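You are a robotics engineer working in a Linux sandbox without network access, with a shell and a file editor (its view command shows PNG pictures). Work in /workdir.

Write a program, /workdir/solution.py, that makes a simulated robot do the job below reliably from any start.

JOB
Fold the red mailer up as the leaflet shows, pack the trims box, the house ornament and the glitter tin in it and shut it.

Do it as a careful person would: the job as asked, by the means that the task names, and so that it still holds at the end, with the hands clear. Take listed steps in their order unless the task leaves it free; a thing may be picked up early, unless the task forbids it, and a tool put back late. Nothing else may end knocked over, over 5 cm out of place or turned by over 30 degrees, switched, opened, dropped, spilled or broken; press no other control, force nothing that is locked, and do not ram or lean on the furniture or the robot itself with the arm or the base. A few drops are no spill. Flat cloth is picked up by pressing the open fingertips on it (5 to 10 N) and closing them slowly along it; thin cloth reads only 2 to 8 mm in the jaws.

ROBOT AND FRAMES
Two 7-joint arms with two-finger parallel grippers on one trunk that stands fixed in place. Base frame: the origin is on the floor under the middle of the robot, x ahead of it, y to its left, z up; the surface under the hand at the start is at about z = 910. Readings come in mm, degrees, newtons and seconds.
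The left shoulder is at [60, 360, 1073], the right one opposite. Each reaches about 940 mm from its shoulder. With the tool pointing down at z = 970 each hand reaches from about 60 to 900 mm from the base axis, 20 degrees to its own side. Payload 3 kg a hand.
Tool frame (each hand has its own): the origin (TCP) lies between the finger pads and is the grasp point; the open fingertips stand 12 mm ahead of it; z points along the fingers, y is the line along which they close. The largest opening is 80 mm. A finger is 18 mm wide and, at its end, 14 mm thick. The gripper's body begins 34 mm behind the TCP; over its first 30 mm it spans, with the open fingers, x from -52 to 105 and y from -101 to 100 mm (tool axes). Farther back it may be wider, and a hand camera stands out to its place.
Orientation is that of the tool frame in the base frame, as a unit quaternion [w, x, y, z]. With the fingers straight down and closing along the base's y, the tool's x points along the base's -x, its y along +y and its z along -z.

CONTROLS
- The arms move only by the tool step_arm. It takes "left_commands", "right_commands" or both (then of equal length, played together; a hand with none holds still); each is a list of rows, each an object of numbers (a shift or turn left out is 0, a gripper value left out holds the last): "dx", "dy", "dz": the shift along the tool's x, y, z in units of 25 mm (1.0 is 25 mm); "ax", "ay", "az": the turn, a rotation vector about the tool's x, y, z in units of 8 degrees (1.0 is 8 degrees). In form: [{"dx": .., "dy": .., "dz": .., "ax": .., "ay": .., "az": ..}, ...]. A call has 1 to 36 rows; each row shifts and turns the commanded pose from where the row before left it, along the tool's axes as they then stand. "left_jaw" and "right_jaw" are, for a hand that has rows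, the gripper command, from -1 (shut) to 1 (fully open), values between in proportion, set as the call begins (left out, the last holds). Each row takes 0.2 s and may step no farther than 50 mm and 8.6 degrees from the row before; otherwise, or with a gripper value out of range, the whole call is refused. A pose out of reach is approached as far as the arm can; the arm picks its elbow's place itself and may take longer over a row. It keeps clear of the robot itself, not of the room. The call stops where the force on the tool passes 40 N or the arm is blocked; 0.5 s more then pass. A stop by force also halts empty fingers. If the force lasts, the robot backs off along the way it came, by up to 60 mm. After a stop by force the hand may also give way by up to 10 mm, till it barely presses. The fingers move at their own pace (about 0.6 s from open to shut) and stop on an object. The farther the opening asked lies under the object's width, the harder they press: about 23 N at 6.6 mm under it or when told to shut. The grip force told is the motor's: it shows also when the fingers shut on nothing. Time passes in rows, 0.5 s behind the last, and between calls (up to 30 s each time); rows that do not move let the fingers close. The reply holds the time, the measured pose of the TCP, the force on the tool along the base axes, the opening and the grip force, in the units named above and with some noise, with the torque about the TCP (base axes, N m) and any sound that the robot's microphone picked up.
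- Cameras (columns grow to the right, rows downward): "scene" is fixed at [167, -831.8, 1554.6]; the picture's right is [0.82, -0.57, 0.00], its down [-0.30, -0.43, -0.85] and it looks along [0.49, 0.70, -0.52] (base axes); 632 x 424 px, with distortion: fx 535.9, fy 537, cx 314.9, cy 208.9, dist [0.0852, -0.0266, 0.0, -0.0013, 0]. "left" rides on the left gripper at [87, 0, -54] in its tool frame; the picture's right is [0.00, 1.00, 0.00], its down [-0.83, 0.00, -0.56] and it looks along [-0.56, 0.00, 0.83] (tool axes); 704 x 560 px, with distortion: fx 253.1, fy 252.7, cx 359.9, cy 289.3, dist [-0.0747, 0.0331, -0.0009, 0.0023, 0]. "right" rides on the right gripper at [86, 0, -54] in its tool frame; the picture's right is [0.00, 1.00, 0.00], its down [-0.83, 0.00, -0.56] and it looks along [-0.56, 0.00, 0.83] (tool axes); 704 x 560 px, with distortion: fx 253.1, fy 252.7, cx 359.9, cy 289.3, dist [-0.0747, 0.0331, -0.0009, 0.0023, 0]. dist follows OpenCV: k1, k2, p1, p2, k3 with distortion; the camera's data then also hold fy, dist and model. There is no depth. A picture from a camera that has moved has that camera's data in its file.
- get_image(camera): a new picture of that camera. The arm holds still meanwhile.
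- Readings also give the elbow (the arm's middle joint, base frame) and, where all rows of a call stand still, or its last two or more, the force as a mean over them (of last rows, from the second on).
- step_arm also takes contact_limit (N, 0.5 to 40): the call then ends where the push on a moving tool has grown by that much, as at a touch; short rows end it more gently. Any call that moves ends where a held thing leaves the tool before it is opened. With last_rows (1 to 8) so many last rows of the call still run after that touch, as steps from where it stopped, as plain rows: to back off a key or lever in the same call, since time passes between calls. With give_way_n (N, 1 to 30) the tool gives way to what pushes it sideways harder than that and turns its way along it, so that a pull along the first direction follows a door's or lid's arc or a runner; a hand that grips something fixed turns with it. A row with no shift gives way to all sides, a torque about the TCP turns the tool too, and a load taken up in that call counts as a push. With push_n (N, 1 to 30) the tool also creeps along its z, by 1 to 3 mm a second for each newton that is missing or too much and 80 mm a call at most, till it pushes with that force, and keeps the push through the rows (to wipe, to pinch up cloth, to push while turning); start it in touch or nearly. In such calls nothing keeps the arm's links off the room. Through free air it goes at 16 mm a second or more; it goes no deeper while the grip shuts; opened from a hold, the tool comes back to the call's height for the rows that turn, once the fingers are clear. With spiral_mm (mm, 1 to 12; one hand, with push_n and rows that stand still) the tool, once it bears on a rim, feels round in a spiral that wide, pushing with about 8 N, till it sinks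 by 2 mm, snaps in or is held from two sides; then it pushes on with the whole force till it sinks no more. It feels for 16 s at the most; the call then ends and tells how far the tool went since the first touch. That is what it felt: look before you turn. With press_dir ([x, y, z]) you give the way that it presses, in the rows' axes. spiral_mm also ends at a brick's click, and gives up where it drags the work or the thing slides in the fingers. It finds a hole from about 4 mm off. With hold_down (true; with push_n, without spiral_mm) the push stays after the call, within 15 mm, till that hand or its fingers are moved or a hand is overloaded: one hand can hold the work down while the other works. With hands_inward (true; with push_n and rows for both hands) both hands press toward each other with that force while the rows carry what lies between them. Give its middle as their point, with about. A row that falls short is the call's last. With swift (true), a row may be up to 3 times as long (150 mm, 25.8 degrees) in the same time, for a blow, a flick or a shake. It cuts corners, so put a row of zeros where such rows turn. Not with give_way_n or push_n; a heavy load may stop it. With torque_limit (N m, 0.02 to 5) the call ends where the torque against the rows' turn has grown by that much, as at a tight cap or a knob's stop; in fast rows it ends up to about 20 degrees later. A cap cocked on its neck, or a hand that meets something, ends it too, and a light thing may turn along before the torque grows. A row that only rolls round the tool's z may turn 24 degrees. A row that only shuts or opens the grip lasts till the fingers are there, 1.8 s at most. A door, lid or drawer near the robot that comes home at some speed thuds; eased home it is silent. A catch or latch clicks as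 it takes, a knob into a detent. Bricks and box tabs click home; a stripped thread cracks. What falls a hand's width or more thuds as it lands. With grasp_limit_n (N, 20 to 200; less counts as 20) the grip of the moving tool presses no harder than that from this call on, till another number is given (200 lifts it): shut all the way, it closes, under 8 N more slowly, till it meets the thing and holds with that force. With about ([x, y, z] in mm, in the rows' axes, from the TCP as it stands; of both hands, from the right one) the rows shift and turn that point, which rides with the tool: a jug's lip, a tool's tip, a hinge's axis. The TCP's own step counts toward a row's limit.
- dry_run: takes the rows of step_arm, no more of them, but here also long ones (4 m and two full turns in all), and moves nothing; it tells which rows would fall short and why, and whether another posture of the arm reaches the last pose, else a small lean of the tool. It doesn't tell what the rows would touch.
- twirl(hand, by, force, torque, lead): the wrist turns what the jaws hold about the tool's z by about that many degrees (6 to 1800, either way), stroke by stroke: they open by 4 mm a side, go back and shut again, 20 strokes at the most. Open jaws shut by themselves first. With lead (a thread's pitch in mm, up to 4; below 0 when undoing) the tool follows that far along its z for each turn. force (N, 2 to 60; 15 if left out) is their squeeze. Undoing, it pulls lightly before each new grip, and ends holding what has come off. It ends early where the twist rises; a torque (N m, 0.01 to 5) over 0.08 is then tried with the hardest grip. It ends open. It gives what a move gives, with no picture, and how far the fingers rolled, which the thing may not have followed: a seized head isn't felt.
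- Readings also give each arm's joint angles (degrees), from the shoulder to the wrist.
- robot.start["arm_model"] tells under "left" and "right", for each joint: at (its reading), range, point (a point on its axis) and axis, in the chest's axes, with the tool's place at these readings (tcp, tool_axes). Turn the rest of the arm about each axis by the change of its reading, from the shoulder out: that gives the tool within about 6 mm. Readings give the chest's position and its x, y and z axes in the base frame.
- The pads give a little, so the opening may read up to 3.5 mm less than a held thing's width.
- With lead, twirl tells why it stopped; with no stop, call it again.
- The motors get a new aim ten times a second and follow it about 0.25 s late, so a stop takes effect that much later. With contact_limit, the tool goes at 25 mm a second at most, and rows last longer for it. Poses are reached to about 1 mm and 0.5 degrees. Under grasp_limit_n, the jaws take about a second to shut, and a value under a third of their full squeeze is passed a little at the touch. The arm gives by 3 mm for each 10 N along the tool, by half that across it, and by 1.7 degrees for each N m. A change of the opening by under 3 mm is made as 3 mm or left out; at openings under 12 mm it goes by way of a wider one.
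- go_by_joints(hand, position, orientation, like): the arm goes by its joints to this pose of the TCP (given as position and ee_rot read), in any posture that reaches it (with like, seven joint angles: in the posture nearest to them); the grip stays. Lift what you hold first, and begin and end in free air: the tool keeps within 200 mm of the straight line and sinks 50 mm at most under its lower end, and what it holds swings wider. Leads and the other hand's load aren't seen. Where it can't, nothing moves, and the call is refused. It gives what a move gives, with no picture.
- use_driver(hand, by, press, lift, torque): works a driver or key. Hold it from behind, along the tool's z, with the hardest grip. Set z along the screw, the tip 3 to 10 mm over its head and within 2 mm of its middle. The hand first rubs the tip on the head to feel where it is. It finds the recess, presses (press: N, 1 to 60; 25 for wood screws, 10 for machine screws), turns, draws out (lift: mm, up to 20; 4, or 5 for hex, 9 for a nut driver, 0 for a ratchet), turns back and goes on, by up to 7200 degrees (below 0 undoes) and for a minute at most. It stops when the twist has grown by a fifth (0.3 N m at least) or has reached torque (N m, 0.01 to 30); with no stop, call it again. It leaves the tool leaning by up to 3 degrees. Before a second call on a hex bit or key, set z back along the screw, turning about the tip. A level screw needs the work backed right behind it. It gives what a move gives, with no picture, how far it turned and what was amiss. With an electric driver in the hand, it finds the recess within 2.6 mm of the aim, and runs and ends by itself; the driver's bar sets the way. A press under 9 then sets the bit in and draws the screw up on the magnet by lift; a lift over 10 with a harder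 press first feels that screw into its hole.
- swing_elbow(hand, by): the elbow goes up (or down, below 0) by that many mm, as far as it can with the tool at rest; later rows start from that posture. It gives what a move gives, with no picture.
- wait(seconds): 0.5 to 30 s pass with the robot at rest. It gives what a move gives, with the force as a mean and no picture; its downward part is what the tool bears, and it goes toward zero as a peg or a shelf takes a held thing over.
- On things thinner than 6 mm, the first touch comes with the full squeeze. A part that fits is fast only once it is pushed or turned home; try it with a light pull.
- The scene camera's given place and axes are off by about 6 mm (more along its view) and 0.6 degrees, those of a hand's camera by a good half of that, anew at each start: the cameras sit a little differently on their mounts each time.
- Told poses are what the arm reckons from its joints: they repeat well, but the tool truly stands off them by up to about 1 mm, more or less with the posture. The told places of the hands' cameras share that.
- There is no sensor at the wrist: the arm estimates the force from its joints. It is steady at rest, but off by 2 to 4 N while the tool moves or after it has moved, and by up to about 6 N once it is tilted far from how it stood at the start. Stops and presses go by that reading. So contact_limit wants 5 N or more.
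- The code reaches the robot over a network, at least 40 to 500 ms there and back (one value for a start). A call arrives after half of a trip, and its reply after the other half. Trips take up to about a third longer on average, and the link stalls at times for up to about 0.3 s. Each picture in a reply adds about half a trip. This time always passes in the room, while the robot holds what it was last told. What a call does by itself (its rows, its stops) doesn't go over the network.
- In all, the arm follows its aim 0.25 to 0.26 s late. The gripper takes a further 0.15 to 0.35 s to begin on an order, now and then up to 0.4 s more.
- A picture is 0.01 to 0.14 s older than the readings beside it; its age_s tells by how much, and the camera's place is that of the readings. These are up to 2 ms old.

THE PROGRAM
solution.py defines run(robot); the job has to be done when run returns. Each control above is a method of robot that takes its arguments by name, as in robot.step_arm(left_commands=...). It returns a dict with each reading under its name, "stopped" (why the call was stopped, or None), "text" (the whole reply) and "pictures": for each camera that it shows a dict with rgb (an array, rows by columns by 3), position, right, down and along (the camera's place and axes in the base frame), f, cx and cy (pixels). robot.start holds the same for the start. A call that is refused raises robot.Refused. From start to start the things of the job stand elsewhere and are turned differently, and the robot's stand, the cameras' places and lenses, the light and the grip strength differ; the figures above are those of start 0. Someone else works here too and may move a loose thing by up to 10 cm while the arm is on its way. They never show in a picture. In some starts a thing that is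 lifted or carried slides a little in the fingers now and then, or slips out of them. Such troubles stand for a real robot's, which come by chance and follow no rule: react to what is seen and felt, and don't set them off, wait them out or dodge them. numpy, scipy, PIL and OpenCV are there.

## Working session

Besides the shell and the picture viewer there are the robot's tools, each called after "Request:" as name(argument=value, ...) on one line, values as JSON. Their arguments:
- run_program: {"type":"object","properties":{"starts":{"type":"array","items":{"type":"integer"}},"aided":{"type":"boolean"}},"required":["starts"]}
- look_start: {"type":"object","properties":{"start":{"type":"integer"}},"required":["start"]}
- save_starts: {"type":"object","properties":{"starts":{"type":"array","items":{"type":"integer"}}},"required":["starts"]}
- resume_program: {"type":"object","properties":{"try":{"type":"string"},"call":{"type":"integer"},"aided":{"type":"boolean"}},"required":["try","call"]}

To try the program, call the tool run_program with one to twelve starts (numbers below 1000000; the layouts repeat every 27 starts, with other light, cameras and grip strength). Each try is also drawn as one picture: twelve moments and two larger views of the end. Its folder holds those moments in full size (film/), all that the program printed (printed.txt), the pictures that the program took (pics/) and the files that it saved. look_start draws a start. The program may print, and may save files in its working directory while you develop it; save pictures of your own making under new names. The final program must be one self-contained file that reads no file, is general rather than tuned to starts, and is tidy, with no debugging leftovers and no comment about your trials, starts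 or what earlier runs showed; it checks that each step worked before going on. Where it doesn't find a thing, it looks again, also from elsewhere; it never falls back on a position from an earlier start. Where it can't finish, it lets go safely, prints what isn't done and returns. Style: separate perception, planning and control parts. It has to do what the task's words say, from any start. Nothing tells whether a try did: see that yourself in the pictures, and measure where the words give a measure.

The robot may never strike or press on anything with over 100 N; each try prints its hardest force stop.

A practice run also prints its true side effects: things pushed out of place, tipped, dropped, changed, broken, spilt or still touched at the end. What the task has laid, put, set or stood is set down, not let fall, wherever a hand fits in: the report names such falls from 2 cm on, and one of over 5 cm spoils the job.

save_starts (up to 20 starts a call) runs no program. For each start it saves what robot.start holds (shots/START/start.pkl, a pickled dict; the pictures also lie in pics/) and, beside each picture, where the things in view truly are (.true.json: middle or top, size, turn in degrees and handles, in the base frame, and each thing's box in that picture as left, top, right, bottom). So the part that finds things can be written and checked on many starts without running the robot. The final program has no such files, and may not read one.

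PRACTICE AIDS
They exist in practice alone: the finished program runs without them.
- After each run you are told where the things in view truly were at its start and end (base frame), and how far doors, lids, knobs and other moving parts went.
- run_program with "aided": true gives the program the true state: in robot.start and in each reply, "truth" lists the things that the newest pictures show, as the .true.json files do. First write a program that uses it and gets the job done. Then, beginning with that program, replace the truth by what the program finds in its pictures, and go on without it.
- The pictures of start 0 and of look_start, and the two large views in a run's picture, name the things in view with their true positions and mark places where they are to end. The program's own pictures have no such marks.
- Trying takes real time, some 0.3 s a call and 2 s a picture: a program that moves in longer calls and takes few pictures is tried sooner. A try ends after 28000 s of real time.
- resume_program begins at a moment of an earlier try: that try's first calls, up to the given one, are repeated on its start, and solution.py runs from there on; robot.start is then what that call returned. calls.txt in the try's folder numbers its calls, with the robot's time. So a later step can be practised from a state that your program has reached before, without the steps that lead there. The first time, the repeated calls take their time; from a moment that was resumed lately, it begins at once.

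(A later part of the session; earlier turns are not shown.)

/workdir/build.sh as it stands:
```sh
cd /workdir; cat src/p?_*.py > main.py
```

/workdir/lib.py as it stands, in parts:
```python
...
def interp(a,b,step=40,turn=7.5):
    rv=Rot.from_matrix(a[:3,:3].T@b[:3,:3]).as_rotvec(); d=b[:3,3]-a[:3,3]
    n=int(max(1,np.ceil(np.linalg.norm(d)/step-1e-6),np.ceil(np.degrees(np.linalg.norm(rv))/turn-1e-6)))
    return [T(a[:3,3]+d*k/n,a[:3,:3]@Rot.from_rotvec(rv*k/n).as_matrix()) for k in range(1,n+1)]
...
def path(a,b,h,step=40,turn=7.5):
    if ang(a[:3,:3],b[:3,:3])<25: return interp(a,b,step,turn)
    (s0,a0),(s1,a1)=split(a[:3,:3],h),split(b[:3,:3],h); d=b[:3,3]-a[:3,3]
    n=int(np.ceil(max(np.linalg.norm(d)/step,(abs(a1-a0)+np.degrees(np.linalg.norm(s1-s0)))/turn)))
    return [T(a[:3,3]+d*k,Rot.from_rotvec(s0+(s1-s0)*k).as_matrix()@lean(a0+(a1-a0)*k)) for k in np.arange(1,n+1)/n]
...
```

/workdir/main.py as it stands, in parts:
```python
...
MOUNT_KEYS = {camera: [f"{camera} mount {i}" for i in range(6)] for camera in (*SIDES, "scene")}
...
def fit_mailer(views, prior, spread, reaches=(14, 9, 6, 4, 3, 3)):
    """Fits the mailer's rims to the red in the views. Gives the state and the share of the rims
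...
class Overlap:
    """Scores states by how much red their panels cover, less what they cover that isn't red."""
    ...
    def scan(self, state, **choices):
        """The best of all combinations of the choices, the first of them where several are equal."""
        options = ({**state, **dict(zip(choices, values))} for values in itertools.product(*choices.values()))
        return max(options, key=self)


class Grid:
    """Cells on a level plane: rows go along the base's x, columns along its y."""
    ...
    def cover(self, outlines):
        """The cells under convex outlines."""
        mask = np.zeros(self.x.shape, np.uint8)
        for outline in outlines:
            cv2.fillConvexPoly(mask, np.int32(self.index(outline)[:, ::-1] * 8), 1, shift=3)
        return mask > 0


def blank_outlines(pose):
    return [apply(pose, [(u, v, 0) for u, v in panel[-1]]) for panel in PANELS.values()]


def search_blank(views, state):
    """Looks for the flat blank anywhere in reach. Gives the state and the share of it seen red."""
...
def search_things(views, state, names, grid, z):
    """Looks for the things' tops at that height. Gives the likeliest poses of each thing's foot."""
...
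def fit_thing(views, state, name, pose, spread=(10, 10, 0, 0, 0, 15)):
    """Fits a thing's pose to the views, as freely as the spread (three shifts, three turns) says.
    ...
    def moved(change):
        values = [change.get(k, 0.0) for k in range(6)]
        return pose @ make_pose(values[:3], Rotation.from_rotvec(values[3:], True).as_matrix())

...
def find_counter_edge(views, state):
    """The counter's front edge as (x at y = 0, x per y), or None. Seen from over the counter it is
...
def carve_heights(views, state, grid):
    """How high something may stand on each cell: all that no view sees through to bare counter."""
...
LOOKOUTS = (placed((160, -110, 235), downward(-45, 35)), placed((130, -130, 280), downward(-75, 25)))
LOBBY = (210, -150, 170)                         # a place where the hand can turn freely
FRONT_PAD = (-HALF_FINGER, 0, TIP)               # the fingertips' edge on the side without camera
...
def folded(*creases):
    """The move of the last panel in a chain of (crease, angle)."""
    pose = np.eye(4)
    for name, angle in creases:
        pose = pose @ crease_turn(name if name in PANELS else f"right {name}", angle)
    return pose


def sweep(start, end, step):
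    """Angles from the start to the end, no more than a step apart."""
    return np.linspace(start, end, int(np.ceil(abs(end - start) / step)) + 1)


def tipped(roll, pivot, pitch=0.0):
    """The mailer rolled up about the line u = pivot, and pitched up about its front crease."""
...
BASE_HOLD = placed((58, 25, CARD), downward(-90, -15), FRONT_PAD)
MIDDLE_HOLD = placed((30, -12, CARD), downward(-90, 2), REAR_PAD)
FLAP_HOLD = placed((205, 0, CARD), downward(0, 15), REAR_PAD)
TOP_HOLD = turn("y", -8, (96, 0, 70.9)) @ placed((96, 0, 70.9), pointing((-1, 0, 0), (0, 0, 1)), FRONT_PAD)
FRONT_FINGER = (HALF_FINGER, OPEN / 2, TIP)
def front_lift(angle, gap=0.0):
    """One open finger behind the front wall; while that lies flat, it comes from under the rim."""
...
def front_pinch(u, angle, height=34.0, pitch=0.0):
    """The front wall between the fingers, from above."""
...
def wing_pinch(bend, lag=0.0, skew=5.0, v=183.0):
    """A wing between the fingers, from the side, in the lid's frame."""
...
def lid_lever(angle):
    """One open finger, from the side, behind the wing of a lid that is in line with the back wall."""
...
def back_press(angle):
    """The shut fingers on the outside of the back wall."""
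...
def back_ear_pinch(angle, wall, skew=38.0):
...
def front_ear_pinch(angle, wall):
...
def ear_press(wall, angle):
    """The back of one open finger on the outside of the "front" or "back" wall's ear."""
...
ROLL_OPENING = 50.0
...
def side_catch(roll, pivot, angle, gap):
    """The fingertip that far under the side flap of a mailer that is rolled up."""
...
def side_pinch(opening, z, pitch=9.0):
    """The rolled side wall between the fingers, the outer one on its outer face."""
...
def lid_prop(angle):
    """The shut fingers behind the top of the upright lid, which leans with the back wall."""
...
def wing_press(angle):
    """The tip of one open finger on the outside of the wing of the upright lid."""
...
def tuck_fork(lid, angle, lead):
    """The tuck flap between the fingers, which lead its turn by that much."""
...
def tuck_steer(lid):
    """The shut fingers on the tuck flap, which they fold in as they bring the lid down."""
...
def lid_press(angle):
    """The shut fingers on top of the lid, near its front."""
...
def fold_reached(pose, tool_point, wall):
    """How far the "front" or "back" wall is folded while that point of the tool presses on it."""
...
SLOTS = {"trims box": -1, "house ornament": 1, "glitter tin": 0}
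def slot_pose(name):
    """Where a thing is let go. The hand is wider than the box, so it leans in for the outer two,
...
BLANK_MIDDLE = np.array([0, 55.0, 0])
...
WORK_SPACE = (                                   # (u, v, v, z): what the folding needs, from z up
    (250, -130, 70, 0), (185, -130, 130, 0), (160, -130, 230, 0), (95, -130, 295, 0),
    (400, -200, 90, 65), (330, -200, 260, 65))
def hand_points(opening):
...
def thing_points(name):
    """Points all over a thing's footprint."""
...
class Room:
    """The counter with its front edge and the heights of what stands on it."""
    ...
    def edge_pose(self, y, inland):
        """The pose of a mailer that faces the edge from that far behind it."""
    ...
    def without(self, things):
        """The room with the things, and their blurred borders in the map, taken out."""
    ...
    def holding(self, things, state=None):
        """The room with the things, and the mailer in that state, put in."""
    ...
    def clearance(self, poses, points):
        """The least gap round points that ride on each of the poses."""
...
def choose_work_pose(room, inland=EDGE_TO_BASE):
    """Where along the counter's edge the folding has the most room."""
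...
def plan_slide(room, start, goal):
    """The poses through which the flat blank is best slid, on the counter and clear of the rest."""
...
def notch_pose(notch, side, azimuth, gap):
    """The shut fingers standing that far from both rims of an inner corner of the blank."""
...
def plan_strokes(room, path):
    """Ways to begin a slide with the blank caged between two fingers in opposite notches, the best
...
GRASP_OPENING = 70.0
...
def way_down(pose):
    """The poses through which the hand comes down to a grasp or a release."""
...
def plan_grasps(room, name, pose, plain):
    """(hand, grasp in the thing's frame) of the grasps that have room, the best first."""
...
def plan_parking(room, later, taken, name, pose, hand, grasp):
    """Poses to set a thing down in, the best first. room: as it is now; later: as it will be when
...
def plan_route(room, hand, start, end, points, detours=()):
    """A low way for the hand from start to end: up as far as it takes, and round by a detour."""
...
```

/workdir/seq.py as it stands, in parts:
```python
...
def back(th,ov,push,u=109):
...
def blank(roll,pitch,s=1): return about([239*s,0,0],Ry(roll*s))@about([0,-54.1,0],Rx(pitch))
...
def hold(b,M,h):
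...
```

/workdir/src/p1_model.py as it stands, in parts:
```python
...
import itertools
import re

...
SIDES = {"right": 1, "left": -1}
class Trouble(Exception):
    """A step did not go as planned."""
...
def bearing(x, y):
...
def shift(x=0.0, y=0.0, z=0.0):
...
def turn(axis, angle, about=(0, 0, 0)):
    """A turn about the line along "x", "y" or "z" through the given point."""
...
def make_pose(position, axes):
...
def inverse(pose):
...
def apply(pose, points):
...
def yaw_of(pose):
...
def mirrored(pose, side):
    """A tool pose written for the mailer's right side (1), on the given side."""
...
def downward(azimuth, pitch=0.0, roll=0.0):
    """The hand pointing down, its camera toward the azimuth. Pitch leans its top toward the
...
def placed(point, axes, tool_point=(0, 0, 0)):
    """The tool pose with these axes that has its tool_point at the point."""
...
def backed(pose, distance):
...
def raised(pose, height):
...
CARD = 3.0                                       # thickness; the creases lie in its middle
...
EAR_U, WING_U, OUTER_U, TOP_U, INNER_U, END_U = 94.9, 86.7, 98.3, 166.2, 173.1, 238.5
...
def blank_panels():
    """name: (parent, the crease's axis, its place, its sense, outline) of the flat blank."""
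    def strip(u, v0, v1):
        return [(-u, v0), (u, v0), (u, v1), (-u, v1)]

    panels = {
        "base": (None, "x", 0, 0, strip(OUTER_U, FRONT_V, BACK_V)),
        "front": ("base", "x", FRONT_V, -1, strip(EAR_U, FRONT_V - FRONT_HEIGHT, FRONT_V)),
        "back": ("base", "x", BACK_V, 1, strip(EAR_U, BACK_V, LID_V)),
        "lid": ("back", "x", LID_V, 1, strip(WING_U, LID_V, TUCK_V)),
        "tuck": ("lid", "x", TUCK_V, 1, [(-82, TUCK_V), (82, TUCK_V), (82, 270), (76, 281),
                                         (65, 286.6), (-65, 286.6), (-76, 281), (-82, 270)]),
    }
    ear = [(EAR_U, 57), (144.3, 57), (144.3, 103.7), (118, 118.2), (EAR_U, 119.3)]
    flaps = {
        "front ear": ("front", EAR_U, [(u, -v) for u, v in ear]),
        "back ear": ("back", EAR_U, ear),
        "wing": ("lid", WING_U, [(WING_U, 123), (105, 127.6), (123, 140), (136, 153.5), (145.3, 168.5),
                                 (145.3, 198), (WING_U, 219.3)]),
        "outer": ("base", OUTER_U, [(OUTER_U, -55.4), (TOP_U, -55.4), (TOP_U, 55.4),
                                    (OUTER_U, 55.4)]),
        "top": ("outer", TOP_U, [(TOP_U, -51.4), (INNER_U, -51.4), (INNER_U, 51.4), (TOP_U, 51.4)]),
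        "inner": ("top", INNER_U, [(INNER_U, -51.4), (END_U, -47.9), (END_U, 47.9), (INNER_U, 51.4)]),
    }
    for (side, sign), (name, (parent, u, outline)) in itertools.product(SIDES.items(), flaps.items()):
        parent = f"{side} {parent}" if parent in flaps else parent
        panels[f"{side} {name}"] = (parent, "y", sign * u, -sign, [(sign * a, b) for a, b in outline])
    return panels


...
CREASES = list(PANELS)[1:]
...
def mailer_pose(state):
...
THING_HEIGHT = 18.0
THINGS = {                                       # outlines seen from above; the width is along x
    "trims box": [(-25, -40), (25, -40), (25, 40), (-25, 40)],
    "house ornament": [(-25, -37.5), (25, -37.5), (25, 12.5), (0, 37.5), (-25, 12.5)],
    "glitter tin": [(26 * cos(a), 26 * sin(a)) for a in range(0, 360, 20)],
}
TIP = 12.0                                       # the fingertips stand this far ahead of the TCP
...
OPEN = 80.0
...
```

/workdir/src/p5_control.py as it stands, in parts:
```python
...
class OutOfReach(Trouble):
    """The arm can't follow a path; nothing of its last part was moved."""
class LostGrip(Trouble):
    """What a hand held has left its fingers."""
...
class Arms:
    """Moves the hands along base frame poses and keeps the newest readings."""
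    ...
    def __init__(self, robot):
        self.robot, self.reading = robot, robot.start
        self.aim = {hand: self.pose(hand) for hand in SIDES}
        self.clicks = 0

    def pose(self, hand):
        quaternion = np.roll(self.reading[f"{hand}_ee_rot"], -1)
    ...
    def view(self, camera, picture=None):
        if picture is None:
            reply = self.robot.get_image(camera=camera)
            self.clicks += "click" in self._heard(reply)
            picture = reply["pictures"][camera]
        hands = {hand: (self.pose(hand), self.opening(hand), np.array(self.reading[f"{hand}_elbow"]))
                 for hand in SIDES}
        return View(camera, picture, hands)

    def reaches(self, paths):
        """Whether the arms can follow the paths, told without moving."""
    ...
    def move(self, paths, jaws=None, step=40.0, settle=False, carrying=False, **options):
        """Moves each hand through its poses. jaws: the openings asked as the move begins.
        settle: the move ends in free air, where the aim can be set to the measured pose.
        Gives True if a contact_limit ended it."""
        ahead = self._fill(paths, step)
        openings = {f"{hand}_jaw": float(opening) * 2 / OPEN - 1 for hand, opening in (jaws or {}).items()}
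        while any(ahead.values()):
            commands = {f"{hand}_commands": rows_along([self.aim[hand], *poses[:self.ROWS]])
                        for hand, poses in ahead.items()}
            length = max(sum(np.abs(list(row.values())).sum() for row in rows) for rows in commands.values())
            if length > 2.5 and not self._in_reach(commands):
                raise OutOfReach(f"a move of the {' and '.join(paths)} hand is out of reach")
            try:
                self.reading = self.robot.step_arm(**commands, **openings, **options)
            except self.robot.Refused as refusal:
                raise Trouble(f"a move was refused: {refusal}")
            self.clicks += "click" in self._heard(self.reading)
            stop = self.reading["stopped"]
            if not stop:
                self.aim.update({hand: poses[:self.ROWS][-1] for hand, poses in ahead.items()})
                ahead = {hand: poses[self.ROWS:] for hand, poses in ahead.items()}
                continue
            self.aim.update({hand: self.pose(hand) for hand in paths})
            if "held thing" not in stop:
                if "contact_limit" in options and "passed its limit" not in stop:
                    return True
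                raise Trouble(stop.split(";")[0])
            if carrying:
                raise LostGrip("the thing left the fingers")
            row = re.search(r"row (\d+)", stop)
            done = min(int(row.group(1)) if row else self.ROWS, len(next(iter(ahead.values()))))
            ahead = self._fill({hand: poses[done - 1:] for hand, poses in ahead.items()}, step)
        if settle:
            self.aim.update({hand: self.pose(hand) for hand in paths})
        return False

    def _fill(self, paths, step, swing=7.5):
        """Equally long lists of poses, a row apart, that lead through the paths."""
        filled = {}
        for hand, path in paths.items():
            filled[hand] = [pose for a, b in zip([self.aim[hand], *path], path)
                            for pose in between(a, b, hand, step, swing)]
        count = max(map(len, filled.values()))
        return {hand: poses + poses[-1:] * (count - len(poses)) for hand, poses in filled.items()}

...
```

```bash
cd /workdir; python3 - <<'E'
s=open('/workdir/src/p5_control.py').read()
s=s.replace("""        self.clicks = 0

""","""        self.asked = dict.fromkeys(SIDES, OPEN)
        self.leaning = {}                        # hand: how its aim was shifted to press straight
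        self.trail = []                          # (poses, openings) that lead back to free air
        self.clicks = 0

""",1)
s=s.replace("""        openings = {f"{hand}_jaw": float(opening) * 2 / OPEN - 1 for hand, opening in (jaws or {}).items()}
""","""        openings = {f"{hand}_jaw": float(opening) * 2 / OPEN - 1 for hand, opening in (jaws or {}).items()}
        self.trail.append(({hand: [self.aim[hand]] for hand in paths}, dict(self.asked)))
        self.asked.update(jaws or {})
""")
s=s.replace("""            stop = self.reading["stopped"]
            if not stop:
                self.aim.update({hand: poses[:self.ROWS][-1] for hand, poses in ahead.items()})
                ahead = {hand: poses[self.ROWS:] for hand, poses in ahead.items()}
                continue
""","""            stop = self.reading["stopped"]
            row = re.search(r"row (\\d+)", stop or "")
            done = min(int(row.group(1)) - 1 if row else self.ROWS, len(next(iter(ahead.values()))) - bool(stop))
            for hand, poses in ahead.items():
                self.trail[-1][0][hand] += poses[:done]
                self.aim[hand] = self.trail[-1][0][hand][-1]
            ahead = {hand: poses[done:] for hand, poses in ahead.items()}
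            if not stop:
                continue
""")
s=s.replace("""            row = re.search(r"row (\\d+)", stop)
            done = min(int(row.group(1)) if row else self.ROWS, len(next(iter(ahead.values()))))
            ahead = self._fill({hand: poses[done - 1:] for hand, poses in ahead.items()}, step)
""","""            ahead = self._fill(ahead, step)
""")
s=s.replace('''    def _fill(self''','''    def set_jaws(self, hand, opening, rows=4):
        """Gives the fingers time to get to the opening or to meet something. Tells where they are."""
        self.move({hand: [self.aim[hand]] * rows}, {hand: opening})
        return self.opening(hand)

    def touch(self, hand, depth):
        """Feels its way down. Gives the fingertips' height at the touch, or None."""
        start = self.aim[hand]
        touched = self.move({hand: [raised(start, -depth)]}, step=1, contact_limit=6)
        height = apply(self.pose(hand), (0, 0, TIP))[2]
        self.move({hand: [raised(self.aim[hand], 8)]}, settle=True)
        return height if touched else None

    def press(self, hand, pose, force):
        """Presses down at the pose and stays so, without dragging what is under the fingers."""
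        self.move({hand: [raised(pose, 3)]})
        options = dict(push_n=force, press_dir=[float(-a) for a in pose[2, :3]], hold_down=True)
        self.leaning[hand] = np.zeros(3)
        self.move({hand: [self.aim[hand]] * 6}, **options)
        self.leaning[hand] = self.force(hand) * (0.3, 0.3, 0)
        self.move({hand: [shift(*self.leaning[hand]) @ self.aim[hand]] * 2}, **options)
        del self.trail[-2:]

    def ease_off(self, hand, height=20.0):
        """Ends a press."""
        start = shift(*-self.leaning.pop(hand)) @ self.aim[hand]
        try:
            self.move({hand: [raised(start, 9), raised(start, 9 + height)]}, step=3, settle=True)
        except Trouble:
            self.move({hand: [raised(self.aim[hand], height)]}, step=3, settle=True)
        self.trail.pop()

    def forget(self, hand):
        """The hand is in free air, so its way there need never be gone back."""
        for poses, _ in self.trail:
            poses.pop(hand, None)
        self.trail = [entry for entry in self.trail if entry[0]]

    def go_back(self):
        """Takes the hands back the way they came, opening them where they had closed."""
        for hand in list(self.leaning):
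            self.ease_off(hand)
        trail = list(self.trail)
        for poses, openings in reversed(trail):
            try:
                self.move({hand: path[::-1] for hand, path in poses.items()})
                for hand in poses:
                    if openings[hand] > self.asked[hand]:
                        self.set_jaws(hand, openings[hand])
            except Trouble:
                continue
        self.trail = []

    def _fill(self''')
open('/workdir/src/p5_control.py','w').write(s)
E
cat > src/p3_world.py <<'E'


class World:
    """What is known of the mailer, the things and the cameras' mounts."""

    MOUNT_SPREAD = {key: size * (1.7 if camera == "scene" else 1) for camera, keys in MOUNT_KEYS.items()
                    for key, size in zip(keys, (3.5, 3.5, 4.5, 0.35, 0.35, 0.35))}

    def __init__(self, z):
        self.state = {**dict.fromkeys([*CREASES, *self.MOUNT_SPREAD, "x", "y", "yaw"], 0.0), "z": z}
        self.things = {}                         # name: the pose of its foot

    @property
    def mailer(self):
        return mailer_pose(self.state)

    def expect(self, pose):
        self.state.update(x=pose[0, 3], y=pose[1, 3], yaw=yaw_of(pose))

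    def calibrate(self, views, freedom=1.0):
        """Fits the cameras' mounts together with the flat blank. Tells whether all agrees."""
        spread = {key: size * freedom for key, size in self.MOUNT_SPREAD.items()}
        self.state, share = fit_mailer(views, self.state, {"x": 20, "y": 20, "yaw": 5, **spread})
        return share > 0.7

    def track(self, views, moved):
        """Fits the mailer to new views; moved: crease: the angle it should now have. Tells whether
        it was found."""
        prior = {**self.state, **moved}
        spread = {"x": 8, "y": 8, "yaw": 4, **{name: 8 if name in moved else 2 for name in CREASES}}
        state, share = fit_mailer(views, prior, spread)
        if share < 0.7:
            other, other_share = fit_mailer(views, self._search(views, prior, moved), spread)
            if other_share > share + 0.05:
                state, share = other, other_share
        self.state, self.share = (state if share > 0.45 else prior), share
        return share > 0.45

    def _search(self, views, state, moved):
        """The state that covers the red best, wherever the mailer is and however the folds went."""
        overlap = Overlap(views)
        for reach in (24, 8):
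            offsets = sorted(np.arange(-5, 6) * reach, key=abs)[:11 if reach > 8 else 5]
            state = overlap.scan(state, x=state["x"] + np.array(offsets), y=state["y"] + np.array(offsets))
            state = overlap.scan(state, yaw=state["yaw"] + np.array(offsets) / 4)
            for name, angle in moved.items():
                state = overlap.scan(state, **{name: sorted(range(-12, 112, 8), key=lambda a: abs(a - angle))})
        return state

    def find_things(self, views, names, height=0.0):
        """Searches the counter for things. Gives the names of those that were not found."""
        grid, z = Grid((350, 1020), (-600, 600), 3.0), self.state["z"] + height + THING_HEIGHT
        missing = []
        for name, guesses in search_things(views, self.state, names, grid, z).items():
            pose, match = max((fit_thing(views, self.state, name, guess) for guess in guesses), key=lambda fit: fit[1])
            if match > GOOD_MATCH[name]:
                self.things[name] = pose
            else:
                missing.append(name)
        return missing

    def track_thing(self, views, name):
        """Tells whether the thing was found again, at its last place or elsewhere."""
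        pose, match = fit_thing(views, self.state, name, self.things[name])
        if match > GOOD_MATCH[name]:
            self.things[name] = pose
            return True
        return not self.find_things(views, [name])


GOOD_MATCH = {"trims box": 0.82, "house ornament": 0.82, "glitter tin": 0.66}
E
cat > src/p6_job.py <<'E'


# =================================================================================================
# The job
# =================================================================================================

OTHER = {"right": "left", "left": "right"}
SURVEY = ((0, 70, -100, 20, 240), (-40, 80, -160, 32, 230), (-40, 170, 115, -20, 250))


class Worker:
    """Looks and moves relative to the mailer. A left hand's poses are the right one's, mirrored."""

    def __init__(self, robot):
        self.arms, self.world = Arms(robot), World(910.0)
        self.room = self.work_pose = None

    def at(self, hand, pose):
        return self.world.mailer @ mirrored(pose, SIDES[hand])

    def go(self, hand, *poses, jaw=None, **options):
        self.arms.move({hand: [self.at(hand, pose) for pose in poses]},
                       None if jaw is None else {hand: jaw}, **options)

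    def go_both(self, **paths):
        self.arms.move({hand: [self.at(hand, pose) for pose in poses] for hand, poses in paths.items()})

    def here(self, hand, measured=False):
        pose = self.arms.pose(hand) if measured else self.arms.aim[hand]
        return mirrored(inverse(self.world.mailer) @ pose, SIDES[hand])

    def approach(self, hand, *poses, jaw):
        """From free air to the first pose, which the hand turns for in the lobby, and on."""
        self.go(hand, make_pose(LOBBY, poses[0]), jaw=jaw)
        self.arms.forget(hand)
        self.go(hand, *poses, settle=True)

    def retire(self, *hands, lookout=0):
        """From free air to the lookout."""
        for hand in hands:
            far = np.linalg.norm(self.here(hand)[:3, 3] - LOOKOUTS[0][:3, 3]) > 70
            self.go(hand, *[make_pose(LOBBY, self.here(hand))] * int(far), LOOKOUTS[lookout], LOOKOUTS[lookout])
            self.arms.forget(hand)

    def look(self, moved=None):
        """Brings the hands to their lookouts and measures the mailer."""
        for lookout, cameras in enumerate((SIDES, (*SIDES, "scene"))):
            self.retire(*SIDES, lookout=lookout)
            if self.world.track([self.arms.view(camera) for camera in cameras], moved or {}):
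                return
        raise Trouble("the mailer isn't seen as it should be")

    def check_place(self, *hands):
        """Makes sure, just before a touch, that the mailer is still where it was measured."""
        before = dict(self.world.state)
        found = self.world.track([self.arms.view(hand) for hand in hands], {})
        if found and np.linalg.norm(self.world.mailer[:3, 3] - mailer_pose(before)[:3, 3]) > 6:
            raise Trouble("the mailer has moved")
        self.world.state = before

    def shut_on_card(self, hand):
        if not 1.5 < self.arms.set_jaws(hand, 0) < 6:
            raise Trouble(f"the {hand} hand missed the card")

    def hold_front(self, hand, u, height=34.0, pitch=0.0):
        """Pinches the front wall. Gives the hand's pose."""
        pose = front_pinch(u, self.world.state["front"], height, pitch)
        self.approach(hand, raised(pose, 70), jaw=36)
        self.check_place(hand)
        self.go(hand, pose, settle=True)
        self.shut_on_card(hand)
        return pose

    def let_go(self, hand, opening=30.0, distance=60.0):
        self.arms.set_jaws(hand, opening, rows=3)
        self.go(hand, backed(self.here(hand), distance))

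    def hold_down(self, hand, pose, force=25.0):
        self.arms.press(hand, self.at(hand, pose), force)

    def crease(self, hand, wall, pose_at, tool_point, angles, goal):
        """Presses a wall on through the angles till it is at the goal or resists. Gives the last."""
        for angle in angles:
            self.go(hand, pose_at(angle), pose_at(angle))
            if fold_reached(self.here(hand, True), tool_point, wall) > goal or self.arms.force(hand)[2] > 20:
                break
        return angle

    def require(self, names, least, most=180):
        for name in names:
            if not least <= self.world.state[name] <= most:
                raise Trouble(f"the {name} stands at {self.world.state[name]:.0f} degrees")


class Layout(Worker):
    """Surveys the counter, moves the things about and lays the blank out at the counter's edge."""

    def overlook(self, row):
        """Both hands look at the flat blank from one of the survey's stations."""
        ahead, aside, azimuth, pitch, distance = SURVEY[row]
        x, y, z = np.clip(apply(self.world.mailer, BLANK_MIDDLE), (520, 0, 0), (640, 180, 2000))
        poses = {hand: placed((x + ahead, y - side * aside, z), downward(side * azimuth, pitch), (0, 0, distance))
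                 for hand, side in SIDES.items()}
        self.arms.move({hand: [raised(self.arms.aim[hand], max(pose[2, 3] - self.arms.aim[hand][2, 3], 0) / 2),
                               pose, pose, pose] for hand, pose in poses.items()}, settle=True)
        self.arms.trail = []
        return [self.arms.view(hand) for hand in SIDES]

    def survey(self):
        world = self.world
        first = [self.arms.view(*pair) for pair in self.arms.robot.start["pictures"].items()]
        world.state, _ = search_blank(first, world.state)
        views = [view for row in range(len(SURVEY)) for view in self.overlook(row)] + [self.arms.view("scene")]
        world.state, _ = search_blank(views, world.state)
        if not world.calibrate(views):
            raise Trouble("the flat blank wasn't found")
        edge = find_counter_edge(views + first, world.state)
        if edge is None:
            raise Trouble("the counter's edge wasn't found")
        for name in world.find_things(views, THINGS):
            views += self.seek(name)
        grid = Grid((300, 1200), (-700, 700), 8.0)
        heights = carve_heights(views + first, world.state, grid).repeat(2, 0).repeat(2, 1)
        fine = Grid(*[(start - 2, start - 2 + 4 * count) for start, count in zip(grid.corner, heights.shape)], 4.0)
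        self.room = Room(fine, heights, world.state["z"], edge).without(world.things)
        self.work_pose = choose_work_pose(self.room)

    def seek(self, name):
        """Looks for a thing from above, here and there. Gives the views."""
        views = []
        for hand, x, y in (("right", 600, -150), ("right", 720, -50), ("right", 520, -280), ("left", 620, 250)):
            self.stand_by(OTHER[hand])
            self.travel(hand, placed((x, y, self.world.state["z"] + 290), downward(180, 10)))
            views.append(self.arms.view(hand))
            if not self.world.find_things(views[-1:], [name]):
                return views
        raise Trouble(f"the {name} wasn't found")

    def stand_by(self, hand):
        self.travel(hand, placed((430, 60 - 330 * SIDES[hand], self.world.state["z"] + 280), downward(180)))

    def travel(self, hand, pose):
        """Up, over and down."""
        start, height = self.arms.aim[hand], max(self.arms.aim[hand][2, 3], pose[2, 3])
        self.arms.move({hand: [raised(start, (height - start[2, 3]) * 0.7), pose, pose]}, settle=True)
        self.arms.forget(hand)

    def look_at_blank(self):
        views = self.overlook(0)
        if not self.world.track(views, {}) or self.world.share < 0.7:
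            views += self.overlook(1)
            self.world.state, _ = search_blank(views, self.world.state)
            if not self.world.track(views, {}):
                raise Trouble("the flat blank wasn't found")
        self.world.state.update(dict.fromkeys(CREASES, 0.0))

    def room_for(self, name):
        """The room with the mailer and all other things in it."""
        others = {other: pose for other, pose in self.world.things.items() if other != name}
        return self.room.holding(others, self.world.state)

    def detours(self):
        return [apply(self.world.mailer, (u, LOBBY[1], LOBBY[2])) for u in (LOBBY[0], -LOBBY[0])]

    def pick_up(self, name, plain):
        """Takes a thing. Gives the hand and its pose in the thing's frame."""
        arms, things = self.arms, self.world.things
        for _ in range(4):
            room, planned = self.room_for(name), things[name]
            for hand, grasp in plan_grasps(room, name, planned, plain)[:12]:
                above = way_down(planned @ grasp)[0]
                route = plan_route(room, hand, arms.aim[hand], above, hand_points(GRASP_OPENING), self.detours())
                if arms.reaches({hand: route + way_down(planned @ grasp)}):
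                    break
            else:
                raise OutOfReach(f"there is no room to take the {name}")
            self.stand_by(OTHER[hand])
            arms.move({hand: [*route, above]}, {hand: GRASP_OPENING}, settle=True)
            if not self.world.track_thing([arms.view(hand)], name):
                self.seek(name)
            elif np.abs(apply(inverse(planned) @ things[name], thing_points(name)) - thing_points(name)).max() < 10:
                arms.move({hand: way_down(things[name] @ grasp)[1:2]}, settle=True)
                arms.move({hand: [things[name] @ grasp]}, step=8)
                if 44 < arms.set_jaws(hand, 0, rows=5) < 64:
                    arms.move({hand: [raised(arms.aim[hand], 10), way_down(arms.aim[hand])[1]]}, step=15, carrying=True)
                    return hand, grasp
                arms.set_jaws(hand, GRASP_OPENING)
                arms.move({hand: way_down(things[name] @ grasp)[::-1]})
        raise Trouble(f"the {name} could not be taken")

    def feel_load(self, hand, name, grasp):
        """The hand's pose in the frame of the thing that it holds, as its camera sees it."""
        if self.arms.opening(hand) < 44:
            raise LostGrip(f"the {name} left the fingers")
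        tool = self.arms.pose(hand)
        pose, match = fit_thing([self.arms.view(hand)], self.world.state, name, tool @ inverse(grasp), (3, 6, 4, 8, 3, 8))
        return inverse(pose) @ tool if match > GOOD_MATCH[name] else grasp

    def carry(self, hand, name, grasp, end):
        load = apply(inverse(grasp), thing_points(name) - (0, 0, 8))
        route = plan_route(self.room_for(name), hand, self.arms.aim[hand], end,
                           np.vstack([hand_points(50), load]), self.detours())
        self.arms.move({hand: [*route, end]}, step=25, carrying=True, settle=True)

    def taken_places(self, slide):
        """A room in which all that the slide and the folding need stands high."""
        grid = self.room.grid
        outlines = [outline for pose in slide for outline in blank_outlines(pose)]
        outlines += [apply(self.work_pose, [(-u, v0, 0), (u, v0, 0), (u, v1, 0), (-u, v1, 0)])
                     for u, v0, v1, z in WORK_SPACE if z < 30]
        return Room(grid, ndimage.binary_dilation(grid.cover(outlines), iterations=3) * 500, self.room.z, self.room.edge)

    def park(self, name, taken):
        """Sets a thing down where it is out of the way and easy to take."""
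        hand, grasp = self.pick_up(name, plain=False)
        arms, things = self.arms, self.world.things
        boxed = {**self.world.state, **OPEN_BOX, "x": self.work_pose[0, 3], "y": self.work_pose[1, 3], "yaw": yaw_of(self.work_pose)}
        later = self.room.holding({other: pose for other, pose in things.items() if other != name}, boxed)
        spots = plan_parking(self.room_for(name), later, taken, name, things[name], hand, grasp)
        spot = next((spot for spot in spots[:10] if arms.reaches({hand: way_down(spot @ grasp)})), things[name])
        self.carry(hand, name, grasp, way_down(spot @ grasp)[1])
        sunk = min(apply(inverse(self.feel_load(hand, name, grasp)) , thing_points(name)) @ (spot @ grasp)[2, :3] + (spot @ grasp)[2, 3]) - spot[2, 3]
        arms.move({hand: [raised(spot @ grasp, 1 - min(sunk, 0))] * 2}, step=8, carrying=True)
        arms.set_jaws(hand, GRASP_OPENING)
        things[name] = spot
        arms.move({hand: [*way_down(spot @ grasp)[1::-1], way_down(spot @ grasp)[0]]}, settle=True)
        arms.forget(hand)
        if not self.world.track_thing([arms.view(hand)], name):
            self.seek(name)

    def lay_out(self):
        """Clears the way and slides the blank till its front wall stands out over the edge."""
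        for _ in range(12):
            off = inverse(self.work_pose) @ self.world.mailer
            if abs(off[0, 3]) < 8 and -8 < off[1, 3] < 3 and abs(yaw_of(off)) < 1.5:
                return
            slide = plan_slide(self.room, self.world.mailer, self.work_pose)
            taken = self.taken_places(slide)
            gaps = {name: taken.clearance([pose], thing_points(name))[0] for name, pose in self.world.things.items()}
            if min(gaps.values()) < 4:
                self.park(min(gaps, key=gaps.get), taken)
            else:
                self.look_at_blank()
                self.slide(plan_slide(self.room, self.world.mailer, self.work_pose))
                self.look_at_blank()
        raise Trouble("the blank didn't get to the counter's edge")

    def slide(self, path):
        """Slides the blank along as much of the path as the hands can with one hold."""
        arms = self.arms

        def cage(poses, gap, height=0.0):
            return {hand: [raised(pose @ notch_pose(*notch, gap), height) for pose in poses]
                    for hand, notch in notches.items()}

        for count, notches in plan_strokes(self.room.holding(self.world.things), path)[:8]:
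            trial = cage(path[:1], 8, 60)
            trial = {hand: trial[hand] + poses for hand, poses in cage([*path[:count:3], path[count - 1]], 0).items()}
            if arms.reaches(trial):
                break
        else:
            raise OutOfReach("the blank can't be slid from where it lies")
        arms.move(cage(path[:1] * 3, 8, 60), dict.fromkeys(SIDES, 0), settle=True)
        self.check_place(*SIDES)
        arms.move(cage(path[:1], 8, 8), step=15, settle=True)
        arms.move(cage(path[:1], 8, 0.3), step=8)
        arms.move(cage(path[:1], 0.3, 0.3), step=3)
        arms.move(cage(path[:count], 0.3, 0.3))
        self.world.expect(path[count - 1])
        arms.move(cage([path[count - 1]], 5, 2))
        arms.trail = []
        arms.move(cage([path[count - 1]], 5, 60))


OPEN_BOX = {"front": 88, "back": 88, **{f"{side} {name}": 90 for side in SIDES
                                        for name in ("front ear", "back ear", "outer", "top", "inner")}}
E
cat > src/p7_fold.py <<'E'


class Job(Layout):
    """The leaflet's steps and the packing. Each begins and ends with the hands at their lookouts."""

    def centre_box(self):
        """Brings the mailer, by its front wall, back to where the hands work best."""
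        off = inverse(self.work_pose) @ self.world.mailer
        if np.linalg.norm(off[:2, 3]) > 15 or abs(yaw_of(off)) > 9:
            pose = self.hold_front("right", 30, 44)
            self.world.expect(self.work_pose)
            self.go("right", pose, step=10)
            self.arms.forget("right")
            self.let_go("right")
            self.look()

    def raise_front_wall(self):
        start = shift(y=-30) @ front_lift(0, 5)
        self.approach("left", raised(BASE_HOLD, 70), jaw=OPEN)
        self.approach("right", raised(start, 100), start, jaw=OPEN)
        self.check_place("left")
        self.hold_down("left", BASE_HOLD)
        self.go("right", front_lift(0, 5), step=8)
        self.go("right", *map(front_lift, [*range(0, 30, 3), *range(30, 141, 5)]))
        angle = self.crease("right", "front", front_lift, FRONT_FINGER, range(146, 176, 3), 148)
        self.go("right", *[front_lift(a, 3) for a in range(angle - 5, 70, -5)])
        self.arms.forget("right")
        self.go("right", shift(60, 0, 80) @ self.here("right"))
        self.arms.ease_off("left", 80)
        self.look({"front": 84, "right front ear": -5, "left front ear": -5})
        self.require(["front"], 78, 92)
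        self.work_pose = self.room.edge_pose(self.work_pose[1, 3], np.clip(560 - self.room.edge[0], 66, 110))

    def raise_back_wall(self):
        self.centre_box()
        self.lift_by_wing()
        self.hold_down("right", MIDDLE_HOLD)
        self.go("left", *[folded(("back", a)) @ wing_pinch(10) for a in (*range(58, 77, 3), *range(73, 54, -3))])
        self.arms.ease_off("right", 90)
        self.go("right", raised(FLAP_HOLD, 70), raised(FLAP_HOLD, 50))
        self.hold_down("right", FLAP_HOLD)
        self.go("left", lid_lever(55), jaw=OPEN, step=12)
        self.go("left", *map(lid_lever, sweep(58, 143, 4)))
        self.arms.ease_off("right", 120)
        self.go("right", raised(back_press(125), 100), back_press(122), jaw=0, settle=True)
        self.go("right", *map(back_press, range(126, 151, 3)))
        angle = self.crease("right", "back", back_press, FRONT_PAD, sweep(153, 168, 2.5), 148.5)
        self.go("right", *map(back_press, np.arange(angle - 4, 122, -4)), raised(back_press(125), 60),
                shift(200, 0, 100) @ back_press(125))
        self.go("left", *map(lid_lever, range(140, 73, -6)))
        self.go("left", shift(x=70) @ self.here("left"), settle=True)
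        self.look({"back": 83, "lid": 0, "right back ear": -8, "left back ear": -8})
        self.require(["back"], 76, 92)

    def lift_by_wing(self):
        """Rolls the blank up by its front wall so that the left hand can pinch a wing, and lays it
        down again with the lid raised."""
        def wing(roll, pitch, fold, *pinch):
            return tipped(roll, -END_U, pitch) @ folded(("back", fold)) @ wing_pinch(*pinch)

        def over_base(pitch):
            return shift(*apply(tipped(0, 1, pitch), (30, -3, CARD)) - (30, -3, CARD)) @ MIDDLE_HOLD

        catch, shares = wing(26, -11, 0, 0, -47, -10, 165), sweep(0, 1, 1 / 15)[1:]
        self.approach("left", backed(catch, 70), jaw=OPEN)
        grip = self.hold_front("right", 30)
        self.go("right", *[tipped(26 * k, END_U, 5 * k) @ grip for k in sweep(0.1, 1, 0.1)])
        self.go("left", catch, step=10)
        self.go_both(right=[tipped(26 - 26 * k, END_U, 5 + 5 * k) @ grip for k in shares],
                     left=[wing(26 - 26 * k, 43 * k - 11, 10 * k, 10 * k, 47 * k - 47, 15 * k - 10, 165 + 18 * k)
                           for k in shares])
        self.shut_on_card("left")
        self.let_go("right", 50, 70)
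        self.go("right", raised(over_base(32), 60), raised(over_base(32), 2), jaw=60)
        self.go_both(right=[raised(over_base(32 - 32 * k), 1) for k in shares],
                     left=[wing(0, 32 - 32 * k, 10 + 46 * k, 10) for k in shares])

    def fold_ears(self, hand):
        self.centre_box()
        self.hold_front(OTHER[hand], 72, 53.5, 24)
        self.fold_back_ear(hand, self.world.state["back"])
        self.fold_front_ear(hand, self.world.state["front"])
        self.let_go(OTHER[hand])
        ears = [f"{hand} back ear", f"{hand} front ear"]
        self.look({**dict.fromkeys(ears, 71), "back": self.world.state["back"] - 2})
        self.require(ears, 58, 100)

    def fold_back_ear(self, hand, wall):
        def beside(skew, out, off):
            way = folded(("back", wall), ("back ear", 32))[:3, :3] @ (out, 0, off)
            return shift(*way) @ back_ear_pinch(32, wall, skew)

        self.approach(hand, raised(beside(25, 65, 8), 50), beside(25, 50, 8), jaw=OPEN)
        self.go(hand, beside(25, 17, 8), beside(25, 15, -6), beside(38, 0, -6), step=10)
        self.go(hand, back_ear_pinch(32, wall), jaw=0)
        self.shut_on_card(hand)
        self.go(hand, *[back_ear_pinch(a, np.interp(a, (32, 50), (wall, 80))) for a in sweep(38, 90, 6)])
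        self.go(hand, *[shift(x=-4) @ back_ear_pinch(90, 80)] * 3, jaw=14)
        pushing = back_ear_pinch(90, 80, 27)
        self.go(hand, shift(x=-8) @ pushing, shift(x=-36) @ pushing, step=5)
        way_out = ((-28, -9, 0), (-14, -15, 1), (4, -17, 2), (14, -17, 4), (14, -30, 50))
        self.go(hand, *[shift(*offset) @ pushing for offset in way_out], step=8)
        self.arms.forget(hand)

    def fold_front_ear(self, hand, wall):
        start, end = front_ear_pinch(22, wall), front_ear_pinch(122, wall)
        self.go(hand, shift(x=45) @ backed(start, 90), backed(start, 70), jaw=60, settle=True)
        self.go(hand, start, step=15)
        self.arms.set_jaws(hand, 5.5)
        self.go(hand, *[front_ear_pinch(a, wall) for a in sweep(27, 122, 5.3)])
        self.go(hand, *[end @ shift(y=7)] * 2, jaw=14)
        self.go(hand, *[end @ shift(y=10)] * 2)
        self.go(hand, *[front_ear_pinch(a, wall) for a in sweep(122, 76, 6.6)])
        self.let_go(hand, 24)
        self.arms.forget(hand)
        self.go(hand, shift(60, 0, 40) @ self.here(hand))

    def roll_first_side(self):
        """The right side, with both walls held upright so that their ears let the top down."""
        self.centre_box()
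        grip = self.hold_front("left", 45)
        self.raise_side("right", grip, END_U)
        self.go("left", folded(("front", 90 - self.world.state["front"])) @ grip, step=3)
        self.go("right", *map(side_roll, range(68, 153, 4)))
        self.let_go("left", 20)
        self.arms.forget("left")
        self.go("left", shift(40, 0, 170) @ self.here("left"), shift(30, -40, 70) @ lid_prop(90), jaw=0)
        self.go("left", raised(lid_prop(63), 50), lid_prop(63))
        self.go("left", lid_prop(91), step=10)
        self.lock_side("right")
        self.go("left", lid_prop(86), raised(lid_prop(86), 55), shift(120, -100, 55) @ lid_prop(86))
        self.check_side("right")

    def roll_second_side(self):
        """The left side, whose ears are pressed in further first, now that the walls are stiff."""
        self.centre_box()
        grip = self.hold_front("right", 58)
        for wall in ("back", "front"):
            near = shift(x=18) @ ear_press(wall, 70)
            clear = shift(25, -15 * (wall == "back"), 45) @ near
            if wall == "back":
                self.approach("left", clear, jaw=OPEN)
            self.go("left", clear, near, settle=True)
            self.go("left", *[ear_press(wall, a) for a in (*range(62, 163, 5), *range(155, 60, -8))], near, clear)
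            self.arms.forget("left")
        self.raise_side("left", grip, 100)
        self.go("left", *map(side_roll, range(68, 153, 4)))
        self.let_go("right", 20)
        self.arms.forget("right")
        self.go("right", shift(120, 0, 40) @ self.here("right"))
        self.lock_side("left")
        self.check_side("left")

    def raise_side(self, hand, grip, pivot):
        """Rolls the mailer up for a finger to get under the side flap, which stays on the finger as
        the mailer is laid down again."""
        roll, shares = bearing(np.sqrt((pivot + 220) ** 2 - 140 ** 2), 140), sweep(0, 1, 1 / 15)[1:]
        under = side_catch(roll, -pivot, 0, 30)
        self.go(hand, make_pose(LOBBY, under), jaw=ROLL_OPENING)
        self.go(hand, shift(60, 0, 20) @ under, settle=True)
        self.go(OTHER[hand], *[tipped(roll * k, pivot) @ grip for k in sweep(0.1, 1, 0.1)])
        self.go(hand, under, step=15)
        self.go_both(**{OTHER[hand]: [tipped(roll - roll * k, pivot) @ grip for k in shares],
                        hand: [side_catch(roll - roll * k, -pivot, 65 * k * (0.7 + 0.3 * k), 30 - 30 * k)
                               for k in shares]})

    def lock_side(self, hand):
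        """Rolls the inner wall in, pinches it to the outer one and presses its tabs into the slots."""
        arms = self.arms
        self.go(hand, *map(side_roll, range(156, 237, 4)))
        for opening in (38, 28):
            self.go(hand, *[side_pinch(opening, 49, 18)] * 3, jaw=opening)
        self.go(hand, *[side_pinch(14, 46)] * 3, jaw=18)
        for _ in range(10):
            self.go(hand, *[side_pinch(11, 46)] * 4, jaw=7.5)
            if arms.opening(hand) < 10.5:
                break
            arms.set_jaws(hand, arms.opening(hand) + 5, rows=2)
        arms.clicks = 0
        for _ in range(5):
            self.go(hand, *[side_pinch(11, 42)] * 2, jaw=14)
            if arms.set_jaws(hand, 8.6) <= 9.9:
                self.press_tabs(hand)
            if arms.clicks:
                break
        arms.forget(hand)
        self.let_go(hand)

    def press_tabs(self, hand):
        """Presses on the wall's top with the palm, till the tabs have clicked and are seated."""
        z = 34.0
        for _ in range(8):
            clicked = self.arms.clicks
            self.go(hand, *[side_pinch(11, z)] * 3)
            force = self.arms.force(hand)[2]
            if clicked and force > 27:
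                break
            z -= np.clip((30 - force) / 2, -2, 6)
        self.go(hand, *[side_pinch(11, 41)] * 3)

    def check_side(self, hand):
        walls = [f"{hand} {name}" for name in ("outer", "top", "inner")]
        self.look({**dict.fromkeys([*walls, f"{hand} front ear", f"{hand} back ear"], 90), "front": 88, "back": 88})
        if not self.arms.clicks:
            raise Trouble(f"the {hand} wall's tabs didn't click home")
        self.require(walls[:1], 84, 96)

    def pack(self, name):
        arms, side = self.arms, SLOTS[name]
        if not plan_grasps(self.room_for(name), name, self.world.things[name], plain=True):
            self.park(name, self.taken_places([]))
        hand, grasp = self.pick_up(name, plain=True)
        facing = turn("z", -90 - yaw_of(grasp))
        self.carry(hand, name, grasp, self.world.mailer @ shift(20 * side, -30, 100) @ facing @ grasp)
        arms.forget(hand)
        self.check_place(hand)
        seen = self.feel_load(hand, name, grasp)
        slide = apply(inverse(grasp), (0, 0, 9)) - apply(inverse(seen), (0, 0, 9))
        end = self.world.mailer @ slot_pose(name) @ facing @ grasp @ shift(slide[0], 0, min(slide[2], 0))
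        inward = -side * self.world.mailer[:3, 0]

        def over(height, way):
            return shift(*inward * way) @ raised(end, height)

        arms.move({hand: [over(82, 12)]}, step=20, carrying=True, settle=True)
        arms.move({hand: [over(12, 8), over(2, 0), end]}, step=12, carrying=True)
        arms.move({hand: [end, end, over(0, 1.5), over(0, 1.5)]}, {hand: arms.opening(hand) + 7})
        arms.forget(hand)
        arms.move({hand: [over(25, 6), over(90, 12)]}, step=15)
        self.world.things[name] = self.world.mailer @ shift(53 * side, 3, CARD) @ facing
        if not self.world.track_thing([arms.view(hand)], name):
            raise Trouble(f"the {name} isn't seen in the box")

    def fold_wing(self, hand):
        self.look()
        self.centre_box()
        self.hold_front(OTHER[hand], 58, 52)
        start = shift(y=12) @ wing_press(0)
        self.approach(hand, shift(50, -50, 60) @ start, shift(45, 0, 20) @ start, start, jaw=OPEN)
        self.go(hand, *map(wing_press, (*range(0, 100, 6), *range(102, 175, 4), *range(168, 70, -8))),
                shift(30, -20, 20) @ wing_press(72))
        self.arms.forget(hand)
        self.let_go(OTHER[hand])
        self.look({f"{hand} wing": 93})
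        self.require([f"{hand} wing"], 86, 100)

    def shut_lid(self):
        """Folds the tuck flap, brings the lid down by it and presses the lid home."""
        self.approach("left", shift(90, 0, 90) @ TOP_HOLD, raised(TOP_HOLD, 20), jaw=70)
        start = tuck_fork(0, 0, 15)
        self.approach("right", shift(30, -40, 10) @ backed(start, 50), backed(start, 50), jaw=50)
        self.check_place("left")
        self.hold_down("left", TOP_HOLD, 22)
        self.go("right", start, step=15)
        self.go("right", *[tuck_fork(0, 6, 9)] * 4, jaw=5.5)
        self.go("right", *[tuck_fork(-11 * a / 82, a, np.interp(a, (6, 82), (9, 12))) for a in sweep(11, 82, 5.5)])
        self.go("right", *[tuck_fork(-11 * k, 42 + 40 * k, 12 * k) for k in sweep(7 / 8, 0, 1 / 8)])
        self.let_go("right", 30, 45)
        self.arms.forget("right")
        start, end = tuck_steer(-2), tuck_steer(71)
        self.go("right", shift(0, -70, 35) @ start, raised(start, 20), start, jaw=0, settle=True)
        self.go("right", *map(tuck_steer, (*range(0, 48, 2), *range(48, 72))))
        self.go("right", shift(0, -14, 1) @ end, step=2)
        self.arms.forget("right")
        self.go("right", shift(0, -60, 15) @ end)
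        self.arms.ease_off("left", 8)
        self.go("left", shift(70, 0, 30) @ self.here("left"))
        self.go("right", shift(0, -80, 90) @ end, raised(lid_press(55), 30), lid_press(55))
        self.go("right", *map(lid_press, (*range(58, 77, 3), *sweep(77, 93, 0.9))), *[lid_press(93)] * 10)
        self.go("right", raised(lid_press(93), 90), step=10)
        self.look({"lid": 91, "tuck": 88})
        self.require(["lid"], 86)

    def steps(self):
        return [("find the mailer and the things", self.survey),
                ("lay the blank out", self.lay_out),
                ("raise the front wall", self.raise_front_wall),
                ("raise the back wall", self.raise_back_wall),
                *[(f"fold the {hand} ears in", partial(self.fold_ears, hand)) for hand in ("left", "right")],
                ("roll the right wall in", self.roll_first_side),
                ("roll the left wall in", self.roll_second_side),
                *[(f"pack the {name}", partial(self.pack, name)) for name in SLOTS],
                *[(f"fold the {hand} wing", partial(self.fold_wing, hand)) for hand in ("left", "right")],
                ("shut the lid", self.shut_lid)]
E
sed -i 's/^import re$/import re\nfrom functools import partial/' src/p1_model.py; bash build.sh; python3 -c "import main"; grep -n "s_wing" runs/077_start2/solution.py | cut -c1-260 | head -3
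```

```text
8:    grip(b,'left',G); s_wing(b,M,'right'); letgo(b,'left'); b.go(left=mv(b.cmd['left'],A(-70,0,20))); lobby(b,M,'left',M@mirror(tuckgrip(0,0,15))); b.angles('left'); M=b.mailer()
```

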